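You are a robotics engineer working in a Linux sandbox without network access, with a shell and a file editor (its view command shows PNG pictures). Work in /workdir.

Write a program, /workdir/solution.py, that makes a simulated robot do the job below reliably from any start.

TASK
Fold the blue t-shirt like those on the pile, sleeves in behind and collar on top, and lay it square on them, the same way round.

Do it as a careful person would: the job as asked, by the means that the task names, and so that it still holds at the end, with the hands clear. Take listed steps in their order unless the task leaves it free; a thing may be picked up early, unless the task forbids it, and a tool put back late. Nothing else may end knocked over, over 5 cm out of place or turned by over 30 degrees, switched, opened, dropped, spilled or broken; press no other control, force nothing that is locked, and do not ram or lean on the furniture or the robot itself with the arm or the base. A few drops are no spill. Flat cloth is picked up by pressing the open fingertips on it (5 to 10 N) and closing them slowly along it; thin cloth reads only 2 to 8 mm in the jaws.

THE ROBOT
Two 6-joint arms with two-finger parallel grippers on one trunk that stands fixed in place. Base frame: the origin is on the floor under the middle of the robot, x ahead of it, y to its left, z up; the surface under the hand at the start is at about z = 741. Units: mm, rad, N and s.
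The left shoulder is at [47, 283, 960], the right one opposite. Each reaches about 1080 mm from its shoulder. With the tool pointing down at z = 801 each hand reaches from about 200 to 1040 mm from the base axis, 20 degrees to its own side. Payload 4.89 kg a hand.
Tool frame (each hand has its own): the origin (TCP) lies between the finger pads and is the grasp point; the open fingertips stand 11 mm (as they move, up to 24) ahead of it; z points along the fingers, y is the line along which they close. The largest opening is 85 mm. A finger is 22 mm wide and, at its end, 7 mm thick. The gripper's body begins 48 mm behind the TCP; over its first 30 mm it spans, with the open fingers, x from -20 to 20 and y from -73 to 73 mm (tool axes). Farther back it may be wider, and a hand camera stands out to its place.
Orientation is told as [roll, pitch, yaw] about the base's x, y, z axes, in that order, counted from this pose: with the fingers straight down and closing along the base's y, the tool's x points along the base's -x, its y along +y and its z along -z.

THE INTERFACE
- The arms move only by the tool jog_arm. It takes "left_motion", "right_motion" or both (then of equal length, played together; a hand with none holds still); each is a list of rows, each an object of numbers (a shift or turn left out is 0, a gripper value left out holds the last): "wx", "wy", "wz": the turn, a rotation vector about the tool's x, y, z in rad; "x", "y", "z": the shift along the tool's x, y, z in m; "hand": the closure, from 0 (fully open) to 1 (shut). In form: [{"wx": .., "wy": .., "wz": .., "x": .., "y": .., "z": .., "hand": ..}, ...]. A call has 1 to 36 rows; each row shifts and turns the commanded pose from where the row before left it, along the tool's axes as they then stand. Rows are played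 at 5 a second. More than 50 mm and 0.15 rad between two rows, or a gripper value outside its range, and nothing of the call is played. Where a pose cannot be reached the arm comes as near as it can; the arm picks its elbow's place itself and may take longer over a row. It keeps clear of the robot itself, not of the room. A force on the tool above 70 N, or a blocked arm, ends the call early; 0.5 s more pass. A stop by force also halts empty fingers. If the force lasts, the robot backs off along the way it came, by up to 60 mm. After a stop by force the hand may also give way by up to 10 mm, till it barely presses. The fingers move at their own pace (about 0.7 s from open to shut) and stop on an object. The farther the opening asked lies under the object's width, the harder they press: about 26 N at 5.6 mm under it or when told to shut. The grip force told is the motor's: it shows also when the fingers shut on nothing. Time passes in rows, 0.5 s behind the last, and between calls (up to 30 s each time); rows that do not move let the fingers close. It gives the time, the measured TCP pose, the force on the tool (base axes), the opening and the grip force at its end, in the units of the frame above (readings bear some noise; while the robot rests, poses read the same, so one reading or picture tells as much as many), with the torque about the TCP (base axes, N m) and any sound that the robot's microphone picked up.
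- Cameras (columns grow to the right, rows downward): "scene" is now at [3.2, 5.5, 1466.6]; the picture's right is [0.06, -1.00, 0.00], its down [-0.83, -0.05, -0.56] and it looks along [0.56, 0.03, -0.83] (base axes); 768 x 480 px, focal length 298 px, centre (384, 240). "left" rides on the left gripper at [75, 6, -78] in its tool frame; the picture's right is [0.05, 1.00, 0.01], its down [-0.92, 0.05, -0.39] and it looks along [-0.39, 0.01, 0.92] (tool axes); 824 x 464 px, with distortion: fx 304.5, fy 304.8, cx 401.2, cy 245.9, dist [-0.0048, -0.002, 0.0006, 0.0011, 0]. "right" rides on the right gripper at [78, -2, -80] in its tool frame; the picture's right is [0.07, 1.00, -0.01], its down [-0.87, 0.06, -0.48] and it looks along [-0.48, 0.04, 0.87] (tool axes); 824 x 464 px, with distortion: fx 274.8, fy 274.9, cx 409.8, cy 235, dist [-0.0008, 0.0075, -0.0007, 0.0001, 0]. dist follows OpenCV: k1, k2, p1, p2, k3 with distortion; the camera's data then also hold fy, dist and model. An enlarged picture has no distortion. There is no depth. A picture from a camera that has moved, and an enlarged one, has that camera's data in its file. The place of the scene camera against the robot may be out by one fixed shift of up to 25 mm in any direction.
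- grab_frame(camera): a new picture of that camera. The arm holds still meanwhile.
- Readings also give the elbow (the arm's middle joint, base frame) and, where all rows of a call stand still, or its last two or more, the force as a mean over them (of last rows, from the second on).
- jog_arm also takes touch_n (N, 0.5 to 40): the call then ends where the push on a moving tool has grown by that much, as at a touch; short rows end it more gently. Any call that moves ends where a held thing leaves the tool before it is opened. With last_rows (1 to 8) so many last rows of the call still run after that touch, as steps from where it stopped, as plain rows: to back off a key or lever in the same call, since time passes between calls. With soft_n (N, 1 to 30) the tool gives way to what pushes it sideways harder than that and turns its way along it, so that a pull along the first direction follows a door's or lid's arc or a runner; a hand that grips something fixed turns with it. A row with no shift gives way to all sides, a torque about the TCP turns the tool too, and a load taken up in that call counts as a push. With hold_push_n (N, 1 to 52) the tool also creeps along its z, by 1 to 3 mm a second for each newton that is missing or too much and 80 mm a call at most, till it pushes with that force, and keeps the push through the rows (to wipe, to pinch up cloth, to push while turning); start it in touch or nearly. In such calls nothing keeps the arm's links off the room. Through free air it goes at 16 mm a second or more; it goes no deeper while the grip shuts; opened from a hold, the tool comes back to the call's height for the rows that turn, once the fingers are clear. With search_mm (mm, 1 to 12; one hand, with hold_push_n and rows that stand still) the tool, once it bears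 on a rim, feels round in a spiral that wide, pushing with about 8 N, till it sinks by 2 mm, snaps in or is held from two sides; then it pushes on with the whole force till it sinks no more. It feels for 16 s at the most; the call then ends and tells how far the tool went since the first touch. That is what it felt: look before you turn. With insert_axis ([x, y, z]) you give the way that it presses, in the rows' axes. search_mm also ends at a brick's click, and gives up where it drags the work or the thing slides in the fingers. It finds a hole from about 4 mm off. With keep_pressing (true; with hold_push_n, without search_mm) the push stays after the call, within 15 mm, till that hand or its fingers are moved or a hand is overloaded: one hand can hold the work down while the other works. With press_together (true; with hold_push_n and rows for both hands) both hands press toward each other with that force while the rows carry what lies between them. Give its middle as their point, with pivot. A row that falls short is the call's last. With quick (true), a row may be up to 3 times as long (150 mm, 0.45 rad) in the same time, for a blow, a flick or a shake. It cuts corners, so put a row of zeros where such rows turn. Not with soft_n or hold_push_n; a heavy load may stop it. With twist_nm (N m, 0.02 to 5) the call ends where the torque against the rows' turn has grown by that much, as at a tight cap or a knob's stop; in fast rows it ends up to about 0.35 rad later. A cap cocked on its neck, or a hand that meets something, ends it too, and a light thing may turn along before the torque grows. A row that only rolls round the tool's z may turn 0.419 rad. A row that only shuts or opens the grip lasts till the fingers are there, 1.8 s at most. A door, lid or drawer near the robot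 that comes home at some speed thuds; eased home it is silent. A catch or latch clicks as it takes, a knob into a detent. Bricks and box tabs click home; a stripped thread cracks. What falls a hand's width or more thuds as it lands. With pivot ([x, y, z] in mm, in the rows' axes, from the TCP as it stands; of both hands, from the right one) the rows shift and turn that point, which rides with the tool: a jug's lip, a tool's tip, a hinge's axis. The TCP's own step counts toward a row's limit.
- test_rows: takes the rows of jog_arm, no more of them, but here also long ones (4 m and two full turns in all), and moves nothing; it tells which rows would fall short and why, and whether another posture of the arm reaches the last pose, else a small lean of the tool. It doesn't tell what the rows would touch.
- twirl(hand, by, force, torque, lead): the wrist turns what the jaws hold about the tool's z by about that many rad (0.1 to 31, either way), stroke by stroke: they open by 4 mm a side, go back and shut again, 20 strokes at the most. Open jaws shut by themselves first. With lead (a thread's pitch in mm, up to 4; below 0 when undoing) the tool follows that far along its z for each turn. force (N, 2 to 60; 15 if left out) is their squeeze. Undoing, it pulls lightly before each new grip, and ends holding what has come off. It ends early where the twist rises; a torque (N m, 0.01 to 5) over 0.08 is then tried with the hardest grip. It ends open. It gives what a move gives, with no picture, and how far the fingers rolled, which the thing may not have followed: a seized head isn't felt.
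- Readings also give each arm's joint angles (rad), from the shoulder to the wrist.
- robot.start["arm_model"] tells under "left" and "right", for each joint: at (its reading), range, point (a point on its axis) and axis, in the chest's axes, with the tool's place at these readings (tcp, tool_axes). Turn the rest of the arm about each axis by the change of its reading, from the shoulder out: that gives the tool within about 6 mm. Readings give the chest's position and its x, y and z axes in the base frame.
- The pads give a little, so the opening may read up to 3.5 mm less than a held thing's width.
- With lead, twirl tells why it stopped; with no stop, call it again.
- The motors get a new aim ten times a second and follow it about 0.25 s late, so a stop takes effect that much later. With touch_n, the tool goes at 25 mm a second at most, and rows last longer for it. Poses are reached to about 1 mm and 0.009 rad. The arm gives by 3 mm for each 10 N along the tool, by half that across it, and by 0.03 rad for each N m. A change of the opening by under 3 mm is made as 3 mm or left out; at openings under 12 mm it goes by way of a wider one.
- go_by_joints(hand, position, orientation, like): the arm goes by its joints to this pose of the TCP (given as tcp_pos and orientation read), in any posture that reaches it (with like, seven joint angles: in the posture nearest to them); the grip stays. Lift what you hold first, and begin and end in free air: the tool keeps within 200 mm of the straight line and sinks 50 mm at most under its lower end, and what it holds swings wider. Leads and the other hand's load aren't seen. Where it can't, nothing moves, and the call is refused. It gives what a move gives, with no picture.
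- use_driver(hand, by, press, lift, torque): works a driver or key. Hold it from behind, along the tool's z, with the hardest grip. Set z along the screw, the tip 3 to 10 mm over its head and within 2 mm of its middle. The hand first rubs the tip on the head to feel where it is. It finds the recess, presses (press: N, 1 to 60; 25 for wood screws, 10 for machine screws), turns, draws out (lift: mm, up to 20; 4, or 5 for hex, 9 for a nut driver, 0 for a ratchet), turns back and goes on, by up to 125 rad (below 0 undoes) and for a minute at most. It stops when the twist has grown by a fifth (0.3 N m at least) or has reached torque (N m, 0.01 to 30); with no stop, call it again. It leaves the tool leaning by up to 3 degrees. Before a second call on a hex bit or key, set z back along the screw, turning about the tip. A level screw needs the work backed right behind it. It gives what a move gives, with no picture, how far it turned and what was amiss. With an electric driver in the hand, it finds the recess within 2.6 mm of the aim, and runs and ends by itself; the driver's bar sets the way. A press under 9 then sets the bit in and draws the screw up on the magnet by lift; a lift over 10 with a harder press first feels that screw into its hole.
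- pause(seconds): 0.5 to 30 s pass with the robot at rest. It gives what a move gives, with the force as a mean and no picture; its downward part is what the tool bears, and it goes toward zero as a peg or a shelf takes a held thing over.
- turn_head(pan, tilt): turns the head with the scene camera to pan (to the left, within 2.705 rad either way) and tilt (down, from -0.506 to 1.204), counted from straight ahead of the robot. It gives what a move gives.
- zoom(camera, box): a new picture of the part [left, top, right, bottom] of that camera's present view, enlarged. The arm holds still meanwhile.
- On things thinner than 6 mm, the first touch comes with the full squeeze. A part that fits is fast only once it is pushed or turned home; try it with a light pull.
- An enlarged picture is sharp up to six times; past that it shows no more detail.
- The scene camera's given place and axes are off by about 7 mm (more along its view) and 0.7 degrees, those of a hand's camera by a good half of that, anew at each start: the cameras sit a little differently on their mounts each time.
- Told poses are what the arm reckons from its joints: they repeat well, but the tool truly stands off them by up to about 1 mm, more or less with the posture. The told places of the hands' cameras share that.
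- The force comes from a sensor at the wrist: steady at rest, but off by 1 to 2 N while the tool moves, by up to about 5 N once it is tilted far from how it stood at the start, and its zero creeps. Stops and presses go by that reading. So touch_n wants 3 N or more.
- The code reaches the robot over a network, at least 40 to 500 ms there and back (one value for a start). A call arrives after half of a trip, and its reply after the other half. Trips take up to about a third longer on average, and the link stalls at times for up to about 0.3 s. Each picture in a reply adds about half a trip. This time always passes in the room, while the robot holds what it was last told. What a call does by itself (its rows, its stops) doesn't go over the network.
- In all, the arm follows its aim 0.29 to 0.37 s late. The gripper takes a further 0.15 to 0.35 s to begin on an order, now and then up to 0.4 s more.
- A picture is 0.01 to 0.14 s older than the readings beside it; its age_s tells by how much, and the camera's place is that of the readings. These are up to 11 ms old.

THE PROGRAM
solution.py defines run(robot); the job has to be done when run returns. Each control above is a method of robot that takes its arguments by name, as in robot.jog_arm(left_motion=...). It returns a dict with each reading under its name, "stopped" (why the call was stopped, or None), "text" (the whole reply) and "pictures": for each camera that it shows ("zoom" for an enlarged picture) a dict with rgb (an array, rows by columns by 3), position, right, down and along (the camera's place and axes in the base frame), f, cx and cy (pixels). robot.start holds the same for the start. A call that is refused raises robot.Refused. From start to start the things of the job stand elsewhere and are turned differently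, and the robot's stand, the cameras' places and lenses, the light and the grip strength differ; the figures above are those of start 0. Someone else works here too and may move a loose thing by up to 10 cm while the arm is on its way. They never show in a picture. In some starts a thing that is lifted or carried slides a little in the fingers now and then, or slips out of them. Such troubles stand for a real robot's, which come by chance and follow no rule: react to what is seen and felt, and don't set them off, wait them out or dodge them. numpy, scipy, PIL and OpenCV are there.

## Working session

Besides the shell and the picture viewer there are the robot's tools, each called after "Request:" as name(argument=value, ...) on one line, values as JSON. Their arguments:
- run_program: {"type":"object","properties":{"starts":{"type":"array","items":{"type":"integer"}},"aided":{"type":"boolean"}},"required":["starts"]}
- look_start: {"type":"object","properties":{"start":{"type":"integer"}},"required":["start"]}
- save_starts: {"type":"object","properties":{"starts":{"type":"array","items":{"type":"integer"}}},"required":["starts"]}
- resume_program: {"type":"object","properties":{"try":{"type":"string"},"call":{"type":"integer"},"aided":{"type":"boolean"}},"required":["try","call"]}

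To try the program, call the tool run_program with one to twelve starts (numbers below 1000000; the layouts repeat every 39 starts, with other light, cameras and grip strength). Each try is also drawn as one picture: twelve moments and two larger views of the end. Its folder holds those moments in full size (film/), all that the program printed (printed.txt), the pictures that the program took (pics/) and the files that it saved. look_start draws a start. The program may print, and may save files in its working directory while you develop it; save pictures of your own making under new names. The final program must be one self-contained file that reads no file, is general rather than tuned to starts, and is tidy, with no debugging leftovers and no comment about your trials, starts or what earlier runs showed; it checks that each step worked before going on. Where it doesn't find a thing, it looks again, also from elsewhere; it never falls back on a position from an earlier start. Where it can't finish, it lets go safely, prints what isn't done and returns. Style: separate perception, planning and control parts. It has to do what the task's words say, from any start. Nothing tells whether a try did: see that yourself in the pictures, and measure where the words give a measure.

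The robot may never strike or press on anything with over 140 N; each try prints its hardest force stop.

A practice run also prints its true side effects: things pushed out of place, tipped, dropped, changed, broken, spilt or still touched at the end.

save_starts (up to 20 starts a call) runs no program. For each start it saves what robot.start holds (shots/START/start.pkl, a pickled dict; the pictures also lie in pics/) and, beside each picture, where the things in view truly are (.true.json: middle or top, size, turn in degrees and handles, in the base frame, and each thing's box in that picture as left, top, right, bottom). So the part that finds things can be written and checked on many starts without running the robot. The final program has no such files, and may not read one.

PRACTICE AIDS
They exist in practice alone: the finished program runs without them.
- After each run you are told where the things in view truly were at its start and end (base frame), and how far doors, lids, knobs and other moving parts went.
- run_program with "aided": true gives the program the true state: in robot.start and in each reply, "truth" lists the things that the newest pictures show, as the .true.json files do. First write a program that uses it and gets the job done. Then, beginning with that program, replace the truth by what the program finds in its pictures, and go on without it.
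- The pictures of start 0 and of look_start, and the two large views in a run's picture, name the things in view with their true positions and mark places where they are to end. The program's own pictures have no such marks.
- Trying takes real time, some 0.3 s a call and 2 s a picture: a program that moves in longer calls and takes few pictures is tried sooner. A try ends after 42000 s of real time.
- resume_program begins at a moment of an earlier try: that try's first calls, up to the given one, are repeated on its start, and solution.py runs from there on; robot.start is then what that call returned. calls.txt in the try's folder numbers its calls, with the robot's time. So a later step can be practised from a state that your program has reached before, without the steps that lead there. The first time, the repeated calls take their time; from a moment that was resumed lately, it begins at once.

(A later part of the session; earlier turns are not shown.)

```bash
cd /workdir; for s in 12 16 17; do echo == $s; ls runs/014_start$s; cat runs/014_start$s/log.txt | cut -c1-260 | sed -n 8,70p; done | head -190
```

```text
== 12
calls.txt
film
film.png
log.txt
pics
printed.txt
side_final.png
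solution.py
J14 play<play<rise t=30.5 rt=58 | l [637, 43, 815] F[1, 0, 0] gap 20.4 None
J15 play<play<move t=34.1 rt=61 | l [438, 350, 1129] F[0, 0, 0] gap 85.2 | r [575, -438, 1030] F[0, 0, 0] gap 85.2 None
J18 play<play<move t=37.5 rt=64 | r [575, -317, 1030] F[0, 0, 1] gap 85.2 None
J20 play<play<move t=40.2 rt=66 | l [440, 350, 1130] F[0, 0, 0] gap 85.2 | r [585, -426, 1027] F[0, 0, 1] gap 85.2 None
J22 play<play<move t=45.4 rt=70 | l [541, 191, 1046] F[0, 0, 0] gap 85.2 | r [731, -101, 1045] F[0, 0, 0] gap 85.2 None
FOUND table 731.6 731.0 pile box(529 -426 z769 a-66.1 L211 W179) cams [[0.0, 6.0, -1.0], [2.0, -3.0, 3.0]]
TRUTH flat own [[0, -165, 1], [1, 167, 3], [349, 252, 2], [345, -253, 2]] neck [435, -1, 1] corners [[1, 167, 3], [0, -165, 1], [345, -253, 2], [349, 252, 2]] mid [232, 0, 1] top 7
J25 play<play<move t=50.6 rt=75 | l [587, 312, 816] F[0, 0, 1] gap 38.1 | r [380, 67, 816] F[0, 0, 0] gap 38.1 None
J29 play<play<fold t=55.0 rt=82 | l [587, 313, 761] F[0, 1, 1] gap 38.1 | r [380, 68, 761] F[0, 0, 0] gap 38.1 None
J30 press<fold<fold_side t=56.9 rt=94 | l [587, 313, 755] F[0, 0, 4] gap 38.4 | r [381, 68, 755] F[-1, 0, 8] gap 38.4 None
J31 play<play<fold t=59.6 rt=119 | l [597, 298, 757] F[-1, 1, 4] gap 1.5 | r [391, 52, 757] F[-1, 2, 7] gap 2.1 None
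J32 play<play<play_or_return t=62.9 rt=147 | l [744, 75, 772] F[0, -1, 1] gap 1.5 | r [449, -38, 768] F[0, 0, 0] gap 2.1 None
J33 play<play<fold t=65.8 rt=169 | l [769, 36, 811] F[0, -1, 1] gap 26.1 | r [475, -77, 811] F[0, 0, 0] gap 26.1 None
J34 play<play<move t=69.3 rt=171 | l [538, 190, 1046] F[0, 0, 0] gap 84.9 | r [733, -101, 1045] F[0, 0, 0] gap 85.2 None
TRUTH shirt own [[-1, -165, 1], [9, 10, 15], [342, -67, 13], [345, -253, 3]] neck [434, -1, 1] corners [[1, 82, 2], [-1, -165, 1], [345, -253, 3], [432, 80, 7]] mid [232, -35, 3] top 21
J37 play<play<move t=74.8 rt=175 | l [558, -200, 816] F[0, 0, 1] gap 38.4 | r [862, -101, 817] F[0, 0, 0] gap 38.4 None
MOVED 40
J41 play<play<move t=80.9 rt=181 | l [528, 190, 1045] F[1, 0, 1] gap 85.2 | r [726, -100, 1045] F[0, 0, 0] gap 85.2 None
J44 play<play<move t=84.3 rt=184 | l [559, 145, 1075] F[0, 0, 0] gap 85.2 | r [758, -143, 1076] F[0, 1, 0] gap 85.2 None
TRUTH shirt own [[-1, -164, 1], [9, 10, 15], [342, -67, 13], [345, -253, 3]] neck [434, -1, 1] corners [[1, 82, 2], [-1, -164, 1], [345, -253, 3], [432, 80, 7]] mid [232, -35, 3] top 21
J47 play<play<move t=89.4 rt=189 | l [553, -198, 818] F[0, 0, 0] gap 41.1 | r [861, -97, 818] F[0, 0, 0] gap 41.1 None
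MOVED 50
J51 play<play<move t=95.6 rt=194 | l [528, 190, 1043] F[0, 0, 0] gap 85.2 | r [727, -99, 1046] F[0, 0, 0] gap 85.2 None
J54 play<play<move t=99.0 rt=197 | l [559, 145, 1075] F[0, 1, 0] gap 85.2 | r [757, -143, 1076] F[0, 0, 0] gap 85.2 None
TRUTH shirt own [[-1, -165, 1], [9, 10, 15], [342, -67, 13], [346, -253, 3]] neck [434, -1, 1] corners [[1, 82, 2], [-1, -165, 1], [346, -253, 3], [432, 80, 7]] mid [232, -35, 3] top 21
J57 play<play<move t=104.2 rt=202 | l [554, -198, 817] F[0, 1, 1] gap 44.4 | r [860, -98, 816] F[0, 0, 0] gap 44.4 None
MOVED 60
J61 play<play<move t=110.4 rt=207 | l [526, 189, 1046] F[0, 0, 0] gap 85.2 | r [727, -99, 1046] F[0, 0, 0] gap 85.2 None
J64 play<play<move t=113.7 rt=210 | l [559, 145, 1075] F[-1, 0, 0] gap 85.2 | r [758, -142, 1076] F[0, 0, 0] gap 85.2 None
TRUTH shirt own [[-1, -165, 1], [9, 10, 15], [342, -67, 13], [345, -253, 3]] neck [434, -1, 1] corners [[1, 82, 2], [-1, -165, 1], [345, -253, 3], [432, 80, 7]] mid [232, -35, 3] top 21
J67 play<play<move t=118.8 rt=215 | l [552, -197, 818] F[0, 0, 1] gap 47.1 | r [858, -97, 817] F[-1, 0, 0] gap 47.1 None
MOVED 70
J71 play<play<move t=124.9 rt=220 | l [528, 189, 1045] F[0, 0, 1] gap 85.2 | r [727, -101, 1045] F[0, 0, 0] gap 85.2 None
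J74 play<play<move t=128.2 rt=223 | l [560, 145, 1076] F[0, 1, 0] gap 85.2 | r [757, -142, 1076] F[0, 1, 0] gap 85.2 None
TRUTH shirt own [[-1, -164, 1], [9, 10, 15], [342, -67, 13], [345, -253, 3]] neck [434, 0, 1] corners [[1, 82, 2], [-1, -164, 1], [345, -253, 3], [432, 80, 7]] mid [232, -35, 3] top 21
J77 play<play<move t=133.3 rt=227 | l [551, -196, 817] F[0, 0, 0] gap 50.1 | r [855, -98, 816] F[0, 0, 0] gap 50.4 None
MOVED 80
J81 play<play<move t=139.6 rt=233 | l [529, 190, 1043] F[0, 0, 0] gap 85.2 | r [728, -101, 1045] F[0, 0, 0] gap 85.2 None
J84 play<play<move t=143.0 rt=236 | l [558, 146, 1075] F[0, 0, 0] gap 85.2 | r [757, -142, 1075] F[0, 0, 0] gap 85.2 None
TRUTH shirt own [[-1, -165, 1], [9, 10, 15], [342, -67, 13], [345, -253, 3]] neck [434, -1, 1] corners [[1, 82, 2], [-1, -165, 1], [345, -253, 3], [432, 80, 7]] mid [232, -35, 3] top 21
J87 play<play<rise t=146.9 rt=239 | l [558, 146, 1136] F[0, 0, 0] gap 85.2 | r [757, -143, 1135] F[0, 0, 0] gap 85.2 None
J88 play<play<move t=151.7 rt=242 | l [440, 350, 1130] F[0, 0, 0] gap 85.2 | r [440, -350, 1131] F[0, 0, 0] gap 85.2 None
PRINT Stopped: the side does not stay folded in. Not done: folding in the second side, folding the shirt in half, laying it on the pile, making sure that it lies square.
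TRUTH final own [[-187, 94, -36], [-360, 71, -22], [-346, 413, -24], [-164, 451, -34]] neck [-428, 491, -36] corners [[-430, 50, -35], [-187, 94, -36], [-164, 451, -34], [-507, 474, -30]] mid [-357, 299, -34] top -16
== 16
calls.txt
film
film.png
log.txt
pics
printed.txt
side_final.png
solution.py
top_0.png
top_1.png
top_final.png
J14 play<play<rise t=22.1 rt=49 | r [539, -20, 815] F[0, 0, 0] gap 20.1 None
J15 play<play<move t=25.1 rt=51 | l [440, 350, 1131] F[0, 0, 0] gap 85.1 | r [476, -441, 973] F[0, 1, 0] gap 85.1 None
J18 play<play<move t=27.1 rt=54 | r [476, -321, 973] F[0, 0, 0] gap 85.1 None
J20 play<play<move t=28.9 rt=56 | l [440, 350, 1130] F[-1, 0, 0] gap 85.1 | r [477, -450, 966] F[0, 0, 0] gap 85.1 None
J22 play<play<move t=32.4 rt=59 | l [541, 156, 1043] F[0, 0, 0] gap 85.1 | r [540, -193, 1043] F[0, 0, 0] gap 85.1 None
FOUND table 730.5 730.0 pile box(412 -445 z765 a66.8 L214 W181) cams [[-3.0, 0.0, 1.0], [-6.0, 0.0, 13.0]]
TRUTH flat own [[0, -167, 1], [1, 166, 1], [348, 251, 1], [346, -253, 1]] neck [435, -1, 1] corners [[0, -167, 1], [346, -253, 1], [348, 251, 1], [1, 166, 1]] mid [233, -1, 1] top 6
J25 play<play<move t=36.1 rt=63 | l [652, 231, 817] F[-1, 0, 0] gap 38.0 | r [341, 144, 818] F[1, 0, 0] gap 38.0 None
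J29 play<play<fold t=38.5 rt=67 | l [652, 231, 761] F[0, 0, 0] gap 38.0 | r [343, 144, 760] F[0, 0, 0] gap 38.0 None
J30 press<fold<fold_side t=40.0 rt=75 | l [653, 230, 754] F[-2, 0, 8] gap 38.0 | r [343, 144, 754] F[-1, 0, 9] gap 38.0 None
J31 play<play<fold t=42.3 rt=101 | l [652, 212, 756] F[0, 1, 6] gap 3.0 | r [343, 126, 756] F[-1, 2, 8] gap 3.0 None
J32 play<play<play_or_return t=45.2 rt=124 | l [649, -50, 768] F[0, 0, 0] gap 3.0 | r [341, 20, 768] F[0, 0, 1] gap 3.0 None
J33 play<play<fold t=47.5 rt=141 | l [649, -96, 809] F[-1, 0, 0] gap 25.8 | r [341, -27, 808] F[0, 0, 0] gap 26.2 None
J34 play<play<move t=50.7 rt=144 | l [543, 157, 1045] F[0, 0, 0] gap 85.1 | r [538, -193, 1046] F[0, 0, 0] gap 84.7 None
TRUTH shirt own [[1, -166, 1], [8, 5, 16], [346, -61, 9], [347, -254, 1]] neck [435, -1, 1] corners [[0, 77, 1], [1, -166, 1], [347, -254, 1], [426, 87, 10]] mid [233, -35, 3] top 17
J37 play<play<move t=54.4 rt=148 | l [337, -169, 816] F[-1, 0, 0] gap 38.0 | r [647, -265, 817] F[0, 0, 0] gap 38.4 None
J41 play<play<fold t=56.7 rt=154 | l [336, -167, 759] F[0, 0, 0] gap 38.0 | r [646, -265, 759] F[0, 0, 0] gap 38.4 None
J42 press<fold<fold_side t=58.2 rt=164 | l [336, -167, 754] F[-1, 1, 8] gap 38.4 | r [646, -265, 754] F[-2, 1, 9] gap 38.8 None
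J43 play<play<fold t=60.5 rt=188 | l [336, -149, 756] F[0, -2, 6] gap 4.2 | r [646, -246, 756] F[0, -2, 8] gap 2.3 None
J44 play<play<play_or_return t=63.3 rt=248 | l [335, -53, 767] F[0, 0, 0] gap 4.2 | r [646, 20, 774] F[0, 1, 1] gap 2.3 None
J45 play<play<fold t=65.7 rt=276 | l [336, -7, 809] F[0, 0, 0] gap 25.8 | r [645, 66, 816] F[0, 0, 0] gap 26.2 None
J46 play<play<move t=69.0 rt=279 | l [539, 162, 1045] F[0, 0, 0] gap 85.1 | r [538, -188, 1044] F[0, 0, 0] gap 85.1 None
TRUTH shirt own [[8, -18, 13], [8, 9, 17], [344, -61, 9], [340, 58, 14]] neck [432, 0, 1] corners [[1, -85, 1], [426, -88, 10], [424, 88, 10], [2, 78, 1]] mid [232, -3, 5] top 20
J49 play<play<move t=71.8 rt=282 | l [749, 44, 813] F[-1, 0, 0] gap 44.5 | r [746, -89, 814] F[0, 0, 1] gap 43.7 None
J53 play<play<fold t=74.1 rt=289 | l [749, 45, 758] F[0, 0, 0] gap 44.5 | r [747, -88, 758] F[-1, 0, 1] gap 43.7 None
J54 press<fold<fold_in_half t=75.6 rt=302 | l [749, 45, 754] F[-1, 1, 8] gap 44.8 | r [747, -88, 754] F[0, 0, 6] gap 44.1 None
J55 play<play<fold t=78.0 rt=326 | l [727, 45, 758] F[1, 0, 5] gap 1.9 | r [725, -88, 758] F[1, 1, 5] gap 0.8 None
J56 play<play<rise t=79.9 rt=342 | l [726, 46, 815] F[0, 0, -1] gap 30.0 | r [725, -88, 815] F[0, 0, 0] gap 30.0 None
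J57 play<play<move t=82.3 rt=344 | l [540, 162, 1044] F[0, 0, 0] gap 85.1 | r [528, -190, 1045] F[0, 0, -1] gap 85.1 None
TRUTH shirt own [[9, -20, 13], [9, 9, 17], [341, -60, 9], [336, 58, 13]] neck [423, 0, 1] corners [[5, -89, 1], [416, -85, 7], [412, 85, 4], [3, 77, 1]] mid [231, -3, 5] top 20
J60 play<play<move t=85.3 rt=347 | l [734, 46, 814] F[0, 0, 1] gap 47.1 | r [731, -90, 814] F[0, 0, 1] gap 47.1 None
J64 play<play<fold t=87.6 rt=354 | l [736, 45, 758] F[0, 0, 0] gap 47.1 | r [732, -88, 758] F[0, 0, 1] gap 47.1 None
J65 press<fold<fold_in_half t=89.2 rt=368 | l [735, 45, 754] F[-1, 1, 8] gap 47.5 | r [731, -88, 754] F[-1, 0, 6] gap 47.1 None
J66 play<play<fold t=91.5 rt=397 | l [712, 45, 758] F[1, 0, 5] gap 1.9 | r [708, -88, 759] F[1, 0, 6] gap 5.3 None
J67 play<play<play_or_return t=95.5 rt=443 | l [355, 56, 784] F[0, -1, 0] gap 1.5 | r [353, -79, 782] F[0, 1, 0] gap 5.3 None
J68 play<play<fold t=97.9 rt=466 | l [308, 57, 823] F[0, 0, 0] gap 25.5 | r [308, -78, 823] F[0, 1, 0] gap 25.8 None
J69 play<play<move t=101.2 rt=468 | l [440, 350, 1131] F[0, 0, 0] gap 85.1 | r [479, -19, 960] F[-1, 0, 0] gap 85.1 None
PACKET box(406 -12 z731 a174.3 L182 W171) off [8.0, -2.0] turn -4.2 overhang 27
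TRUTH packet own [[83, 17, 12], [83, -11, 15], [4, 60, 17], [9, -55, 9]] neck [88, 1, 17] corners [[87, 84, 1], [-112, 82, 15], [-105, -84, 9], [88, -82, 1]] mid [-17, 1, 12] top 45
PLAN [[1.0, 0.65, -0.7, 1.0], [-1.0, 0.8, 0.0, 1.0]] [465. -81.] 67 False
J71 play<play<move t=107.5 rt=475 | l [440, 349, 1130] F[0, 0, 0] gap 85.1 | r [406, -12, 816] F[0, 0, 0] gap 85.1 None
J75 play<play<turn_packet t=109.6 rt=482 | r [406, -12, 756] F[-1, 0, 1] gap 85.1 None
J76 press<turn_packet<stack t=111.2 rt=496 | r [406, -12, 752] F[0, 0, 2] gap 85.1 None
J77 play<play<turn_packet t=114.9 rt=534 | r [464, -81, 752] F[0, 1, 1] gap 85.1 None
J78 play<play<rise t=116.9 rt=551 | r [464, -81, 812] F[0, 0, 0] gap 85.1 None
J79 play<play<move t=119.6 rt=553 | l [440, 350, 1130] F[0, 0, 0] gap 85.1 | r [477, -449, 974] F[0, 0, 0] gap 85.1 None
J81 play<play<move t=122.6 rt=555 | l [440, 350, 1130] F[0, 0, 0] gap 85.1 | r [530, -85, 959] F[0, 0, 0] gap 85.1 None
PACKET box(457 -81 z731 a75.9 L189 W171) off [-2.0, 7.0] turn 9.1 overhang 22
TRUTH packet own [[87, 12, 14], [84, -17, 16], [9, 56, 17], [12, -58, 8]] neck [89, -7, 17] corners [[-112, 79, 16], [-103, -87, 8], [95, -86, 1], [93, 82, 1]] mid [-14, -3, 12] top 42
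PLAN [[1.0, 0.65, -0.7, 1.0], [-1.0, 0.8, 0.0, 1.0]] [457. -81.] 76 True
J83 play<play<move t=129.5 rt=561 | l [374, -21, 860] F[-2, 0, 1] gap 58.5 | r [566, -74, 861] F[-1, 1, 1] gap 58.5 None
J87 play<play<carry_packet t=134.8 rt=601 | l [408, -26, 758] F[-4, 0, 7] gap 4.6 | r [531, -65, 756] F[1, 1, 13] gap 4.6 None
J88 play<play<play_or_return t=140.8 rt=678 | l [339, -468, 921] F[-2, 0, 0] gap 4.6 | r [449, -522, 920] F[-1, 1, 0] gap 4.6 None
SHORT left 5.0 0.0 time: 140.8 left_tcp_pos: [338.6, -467.5, 921.1] left_orientation: [0.779, -0.539, -2.449] left_contact_force: [-1.9, 0.0, -0.2] left_moment: [0.07, -0.23, 0.3] left_finger_gap: 4.6 left_finger_force:
J92 play<play<play_to_end t=145.0 rt=751 | l [371, -383, 802] F[-2, -1, 1] gap 4.6 | r [486, -442, 798] F[-2, 0, 1] gap 4.6 None
J93 play<play<let_go t=147.7 rt=779 | l [325, -364, 860] F[-2, 0, 0] gap 40.3 | r [536, -462, 860] F[-2, 1, 0] gap 40.3 None
J94 play<play<move t=152.7 rt=781 | l [439, 350, 1130] F[0, 0, 0] gap 84.7 | r [476, -450, 995] F[0, 0, -1] gap 85.1 None
PACKET box(412 -448 z765 a66.8 L173 W169) off [-3.0, -1.0] turn 0.1 overhang 29
TRUTH packet own [[61, 16, 17], [70, -5, 13], [9, 51, 33], [13, -52, 16]] neck [74, 6, 15] corners [[-108, 82, 20], [-98, -85, 7], [81, -72, 27], [85, 66, 23]] mid [-17, -2, 20] top 47
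J96 play<play<move t=154.7 rt=784 | l [440, 351, 1130] F[0, 0, 0] gap 84.7 | r [440, -350, 1130] F[0, 0, 0] gap 85.1 None
EDGE 24
PRINT The blue t-shirt lies folded on the pile.
TRUTH final own [[58, 15, 17], [67, -6, 13], [5, 50, 33], [10, -53, 16]] neck [70, 5, 15] corners [[-111, 81, 20], [-101, -86, 7], [78, -73, 27], [82, 65, 23]] mid [-21, -3, 20] top 47
== 17
calls.txt
film
film.png
log.txt
pics
printed.txt
side_final.png
solution.py
top_0.png
top_1.png
top_final.png
J14 play<play<move t=24.9 rt=59 | l [439, 350, 1130] F[0, 0, 0] gap 85.1 | r [608, -486, 972] F[0, 0, 0] gap 85.1 None
J17 play<play<move t=27.1 rt=61 | r [608, -366, 972] F[1, 0, 0] gap 85.1 None
J19 play<play<move t=29.2 rt=63 | l [440, 349, 1130] F[0, 0, 0] gap 85.1 | r [598, -482, 992] F[1, 0, 0] gap 85.1 None
J21 play<play<move t=33.2 rt=67 | l [591, 117, 1059] F[0, 0, 0] gap 85.1 | r [656, -225, 1060] F[1, -1, 0] gap 85.1 None
FOUND table 747.4 747.0 pile box(532 -485 z783 a-68.7 L212 W181) cams [[1.0, -0.0, 2.0], [6.0, -1.0, -6.0]]
TRUTH flat own [[-1, -167, 2], [-1, 166, 2], [345, 253, 2], [347, -252, 2]] neck [434, 1, 2] corners [[-1, 166, 2], [-1, -167, 2], [347, -252, 2], [345, 253, 2]] mid [231, 0, 2] top 7
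J24 play<play<move t=37.1 rt=71 | l [678, 210, 834] F[0, 0, 0] gap 38.0 | r [396, 62, 835] F[1, -1, 0] gap 38.3 None
J28 play<play<fold t=39.8 rt=76 | l [677, 212, 777] F[0, 0, 1] gap 38.0 | r [396, 60, 776] F[0, -1, 1] gap 38.3 None
J29 press<fold<fold_side t=41.4 rt=87 | l [677, 211, 771] F[-1, 0, 8] gap 38.0 | r [396, 60, 771] F[-1, -1, 10] gap 38.9 None
J30 play<play<fold t=43.8 rt=114 | l [682, 193, 773] F[0, 2, 6] gap 3.2 | r [400, 42, 773] F[-1, 2, 8] gap 2.0 None
J31 play<play<play_or_return t=46.6 rt=141 | l [731, -66, 784] F[0, 0, 1] gap 3.2 | r [419, -59, 785] F[0, 0, 1] gap 2.0 None
J32 play<play<fold t=49.0 rt=162 | l [740, -111, 825] F[0, 0, 0] gap 25.9 | r [428, -105, 826] F[0, 0, 0] gap 25.9 None
J33 play<play<move t=52.2 rt=166 | l [588, 116, 1061] F[0, 1, 0] gap 85.1 | r [660, -226, 1061] F[0, 0, 0] gap 85.1 None
J36 play<play<move t=54.3 rt=169 | l [599, 60, 1091] F[0, 1, 0] gap 85.1 | r [669, -282, 1092] F[1, 0, 0] gap 85.1 None
TRUTH shirt own [[3, -166, 2], [8, 18, 21], [337, -70, 12], [343, -251, 1]] neck [432, -3, 2] corners [[1, 69, 2], [3, -166, 2], [343, -251, 1], [427, 78, 6]] mid [231, -39, 5] top 30
J39 play<play<move t=58.4 rt=173 | l [466, -254, 834] F[0, 0, 1] gap 38.0 | r [780, -275, 834] F[0, 0, 1] gap 38.3 None
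J43 play<play<fold t=61.0 rt=178 | l [468, -256, 777] F[0, 0, 0] gap 38.0 | r [781, -275, 776] F[1, 0, 0] gap 38.3 None
J44 press<fold<fold_side t=62.6 rt=188 | l [468, -256, 771] F[0, 1, 8] gap 38.0 | r [781, -275, 771] F[-1, 0, 7] gap 38.3 None
J45 play<play<fold t=65.0 rt=213 | l [463, -238, 774] F[1, -1, 6] gap 2.3 | r [777, -257, 773] F[1, -2, 6] gap 2.0 None
J46 play<play<play_or_return t=67.8 rt=245 | l [439, -140, 785] F[0, 0, 0] gap 1.6 | r [716, -4, 791] F[0, -1, 0] gap 2.0 None
J47 play<play<fold t=70.2 rt=264 | l [429, -94, 826] F[1, 0, 0] gap 25.6 | r [706, 42, 833] F[0, 0, 0] gap 25.9 None
J48 play<play<move t=74.7 rt=268 | l [580, 112, 1062] F[0, 0, 0] gap 85.1 | r [662, -228, 1061] F[0, 0, 0] gap 85.1 None
TRUTH shirt own [[9, -38, 11], [8, 29, 22], [336, -67, 12], [335, 44, 19]] neck [431, -2, 2] corners [[2, 73, 2], [5, -105, 4], [426, -92, 7], [426, 80, 6]] mid [231, -11, 7] top 29
J51 play<play<move t=78.7 rt=272 | l [808, 47, 833] F[0, 0, 0] gap 43.9 | r [841, -86, 832] F[0, 0, 0] gap 44.5 None
J55 play<play<fold t=82.2 rt=285 | l [809, 48, 774] F[0, 0, 0] gap 43.9 | r [840, -83, 775] F[1, 0, 1] gap 44.5 None
J56 press<fold<fold_in_half t=83.8 rt=298 | l [810, 48, 771] F[-1, 1, 8] gap 44.5 | r [840, -83, 771] F[0, 0, 5] gap 44.5 None
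J57 play<play<fold t=86.2 rt=322 | l [789, 43, 775] F[1, 0, 5] gap 2.0 | r [819, -88, 775] F[1, 0, 3] gap 0.0 None
J58 play<play<rise t=88.2 rt=341 | l [788, 43, 832] F[0, 0, -1] gap 30.1 | r [819, -88, 833] F[1, 0, 0] gap 30.1 None
J59 play<play<move t=91.5 rt=343 | l [578, 114, 1061] F[0, 0, 0] gap 85.1 | r [652, -230, 1060] F[0, 0, 0] gap 85.1 None
TRUTH shirt own [[10, -36, 11], [9, 28, 22], [333, -66, 12], [328, 44, 19]] neck [420, 0, 2] corners [[3, 73, 2], [5, -103, 6], [416, -90, 7], [408, 82, 8]] mid [228, -11, 7] top 29
J62 play<play<move t=95.4 rt=347 | l [791, 43, 832] F[0, 0, 0] gap 47.2 | r [825, -89, 833] F[1, 0, 0] gap 47.2 None
J66 play<play<fold t=98.9 rt=360 | l [792, 45, 774] F[0, 0, 1] gap 47.2 | r [825, -89, 774] F[1, 0, 1] gap 47.2 None
J67 press<fold<fold_in_half t=100.5 rt=375 | l [793, 45, 771] F[-1, 1, 7] gap 47.5 | r [825, -89, 771] F[0, 0, 8] gap 47.5 None
J68 play<play<fold t=102.9 rt=403 | l [771, 40, 776] F[2, 1, 6] gap 2.9 | r [802, -94, 776] F[0, 1, 6] gap 3.6 None
J69 play<play<play_or_return t=106.9 rt=449 | l [428, -41, 800] F[0, -1, 1] gap 2.9 | r [461, -177, 799] F[0, 0, 1] gap 3.6 None
J70 play<play<fold t=109.3 rt=471 | l [383, -52, 840] F[0, 0, 0] gap 25.9 | r [416, -188, 840] F[0, 0, 0] gap 26.5 None
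J71 play<play<move t=112.9 rt=473 | l [439, 350, 1132] F[0, 0, 0] gap 84.8 | r [569, -93, 969] F[0, 0, 0] gap 85.1 None
PACKET box(492 -97 z747 a-168.0 L181 W177) off [10.0, -2.0] turn -1.6 overhang 27
TRUTH packet own [[83, 23, 11], [81, -43, 19], [3, 60, 15], [2, -48, 16]] neck [83, -9, 13] corners [[84, -86, 2], [89, 90, 5], [-113, 92, 15], [-108, -84, 28]] mid [-17, 1, 13] top 37
PLAN [[-1.0, 0.5, 0.7, -1.0], [1.0, 0.65, 0.0, 1.0]] [ 567. -139.] -69 False
J73 play<play<move t=119.3 rt=480 | l [440, 350, 1130] F[0, 0, 0] gap 84.8 | r [492, -96, 834] F[1, -1, 0] gap 85.1 None
J77 play<play<turn_packet t=121.8 rt=487 | r [492, -96, 772] F[1, -1, 1] gap 85.1 None
J78 press<turn_packet<stack t=123.4 rt=501 | r [492, -96, 770] F[1, 0, 1] gap 85.1 None
J79 play<play<turn_packet t=127.0 rt=538 | r [567, -140, 770] F[0, 0, 1] gap 85.1 None
J80 play<play<rise t=129.0 rt=553 | r [567, -140, 829] F[0, 0, 0] gap 85.1 None
J81 play<play<move t=131.6 rt=555 | l [440, 350, 1130] F[1, 0, 0] gap 84.8 | r [597, -482, 983] F[0, 0, 0] gap 85.1 None
J83 play<play<move t=135.4 rt=557 | l [440, 350, 1130] F[0, 0, 0] gap 84.8 | r [634, -138, 966] F[1, 0, 0] gap 85.1 None
PACKET box(559 -141 z747 a-78.9 L183 W177) off [-2.0, -7.0] turn -10.4 overhang 29
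TRUTH packet own [[87, 23, 11], [85, -42, 18], [5, 61, 15], [6, -48, 18]] neck [87, -6, 12] corners [[-106, -81, 30], [89, -86, 2], [93, 91, 6], [-110, 93, 15]] mid [-14, 2, 13] top 37
PLAN [[-1.0, 0.5, 0.7, -1.0], [1.0, 0.65, 0.0, 1.0]] [ 559. -141.] -79 True
```

```bash
cd /workdir; ls runs/014_start12/pics | head -40; cat dev/mont.py; python3 dev/mont.py /tmp/m.png 4 400 runs/014_start16/top_0.png runs/014_start16/top_1.png runs/014_start16/top_final.png runs/014_start16/side_final.png runs/014_start17/top_0.png runs/014_start17/top_1.png runs/014_start17/top_final.png runs/014_start17/side_final.png
```

```text
000_left.json
000_left.png
000_right.json
000_right.png
000_scene.json
000_scene.png
003_scene.json
003_scene.png
006_scene.json
006_scene.png
009_left.json
009_left.png
010_right.json
010_right.png
020_right.json
020_right.png
021_right.json
021_right.png
024_right.json
024_right.png
026_right.json
026_right.png
029_left.json
029_left.png
030_right.json
030_right.png
033_left.json
033_left.png
034_right.json
034_right.png
035_scene.json
035_scene.png
044_left.json
044_left.png
045_right.json
045_right.png
048_left.json
048_left.png
049_right.json
049_right.png
import sys,cv2,numpy as np
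out,cols,w=sys.argv[1],int(sys.argv[2]),int(sys.argv[3]); ims=[]
h=int(w*0.6)
for f in sys.argv[4:]:
    im=cv2.imread(f); s=min(w/im.shape[1],h/im.shape[0]); im=cv2.resize(im,None,fx=s,fy=s,interpolation=cv2.INTER_AREA)[:h,:w]
    c=np.zeros((h,w,3),np.uint8); c[:im.shape[0],:im.shape[1]]=im
    cv2.putText(c,f.split('/')[1][-8:]+' '+f.split('/')[-1][:-4],(3,14),0,0.45,(0,0,255),1); ims.append(c)
while len(ims)%cols: ims.append(ims[0]*0)
cv2.imwrite(out,np.vstack([np.hstack(ims[i:i+cols]) for i in range(0,len(ims),cols)]))
```

View /tmp/m.png

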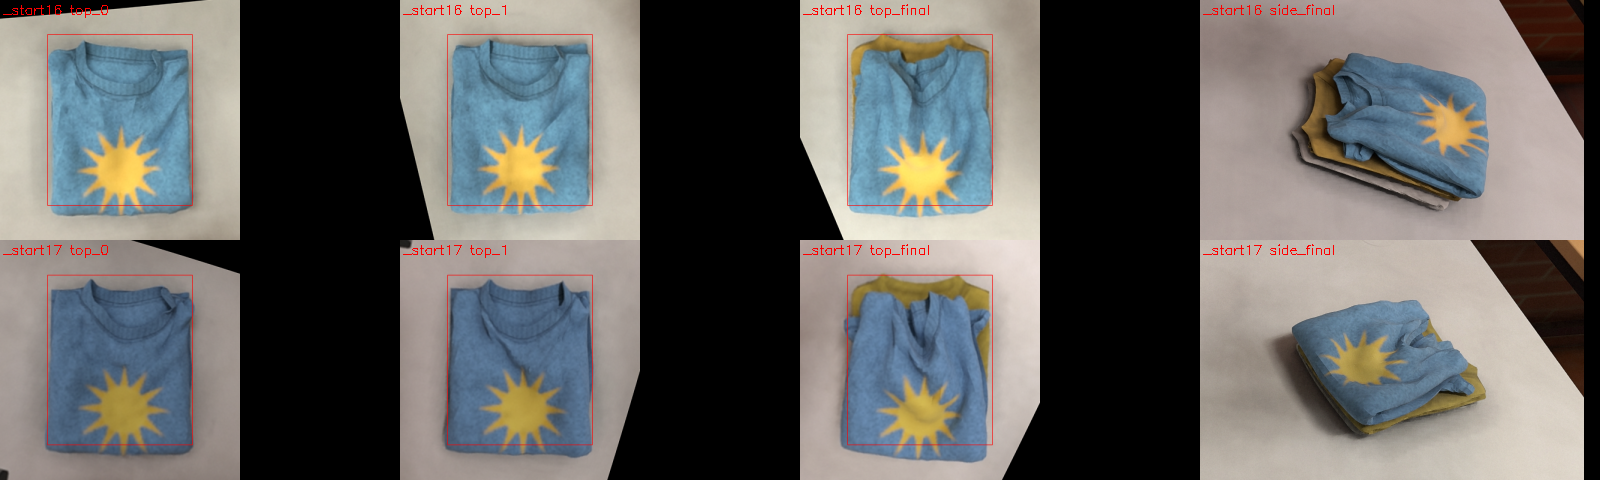

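```bash
cd /workdir; ls runs/014_start12/pics | sed -n 36,46p; python3 dev/mont.py /tmp/m.png 3 600 runs/014_start12/pics/048_left.png runs/014_start12/pics/049_right.png runs/014_start12/pics/050_scene.png; cat dev/rect.py | head -40; cat runs/014_start12/pics/048_left.json
```

```text
045_right.png
048_left.json
048_left.png
049_right.json
049_right.png
050_scene.json
050_scene.png
052_left.json
052_left.png
053_right.json
053_right.png
import json,cv2,numpy as np
def load(f):
    c=json.load(open(f[:-4]+'.json')); c={k:(np.array(v) if isinstance(v,list) else v) for k,v in c.items()}
    c['rgb']=cv2.imread(f)[:,:,::-1].copy(); return c
def proj(c,P):
    d=P-c['position']; z=d@c['along']; x=d@c['right']/z; y=d@c['down']/z
    if 'dist' in c:
        k1,k2,p1,p2,k3=c['dist']; r=x*x+y*y; f=1+k1*r+k2*r*r+k3*r**3
        x,y=x*f+2*p1*x*y+p2*(r+2*x*x), y*f+p1*(r+2*y*y)+2*p2*x*y
    return c['cx']+c['f']*x, c['cy']+c.get('fy',c['f'])*y
def rect(c,o,ang,z,ur,vr,s=1.5,grid=50):
    u=np.array([np.cos(ang),np.sin(ang),0]); v=np.array([-u[1],u[0],0])
    U=np.arange(ur[1],ur[0],-1/s); V=np.arange(vr[1],vr[0],-1/s)
    P=np.array([o[0],o[1],z])+U[:,None,None]*u+V[None,:,None]*v
    x,y=proj(c,P)
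    im=cv2.remap(c['rgb'],(x-.5).astype('f4'),(y-.5).astype('f4'),cv2.INTER_LINEAR)[:,:,::-1].copy()
    if grid:
        for a in range(-1000,1000,grid):
            for b in range(-1000,1000,grid):
                cv2.circle(im,(int((vr[1]-b)*s),int((ur[1]-a)*s)),1,(0,0,255) if a and b else (0,255,0),-1)
    return im
{"position": [489.2, -245.8, 897.5], "right": [-0.6236, 0.7799, -0.0517], "down": [0.6952, 0.5837, 0.4195], "along": [0.3573, 0.2257, -0.9063], "f": 275.6, "cx": 418.9, "cy": 235.9, "fy": 275.2, "dist": [0.0162, -0.001, -0.0008, -0.0011, 0], "model": "radial", "age_s": 0.041}
```

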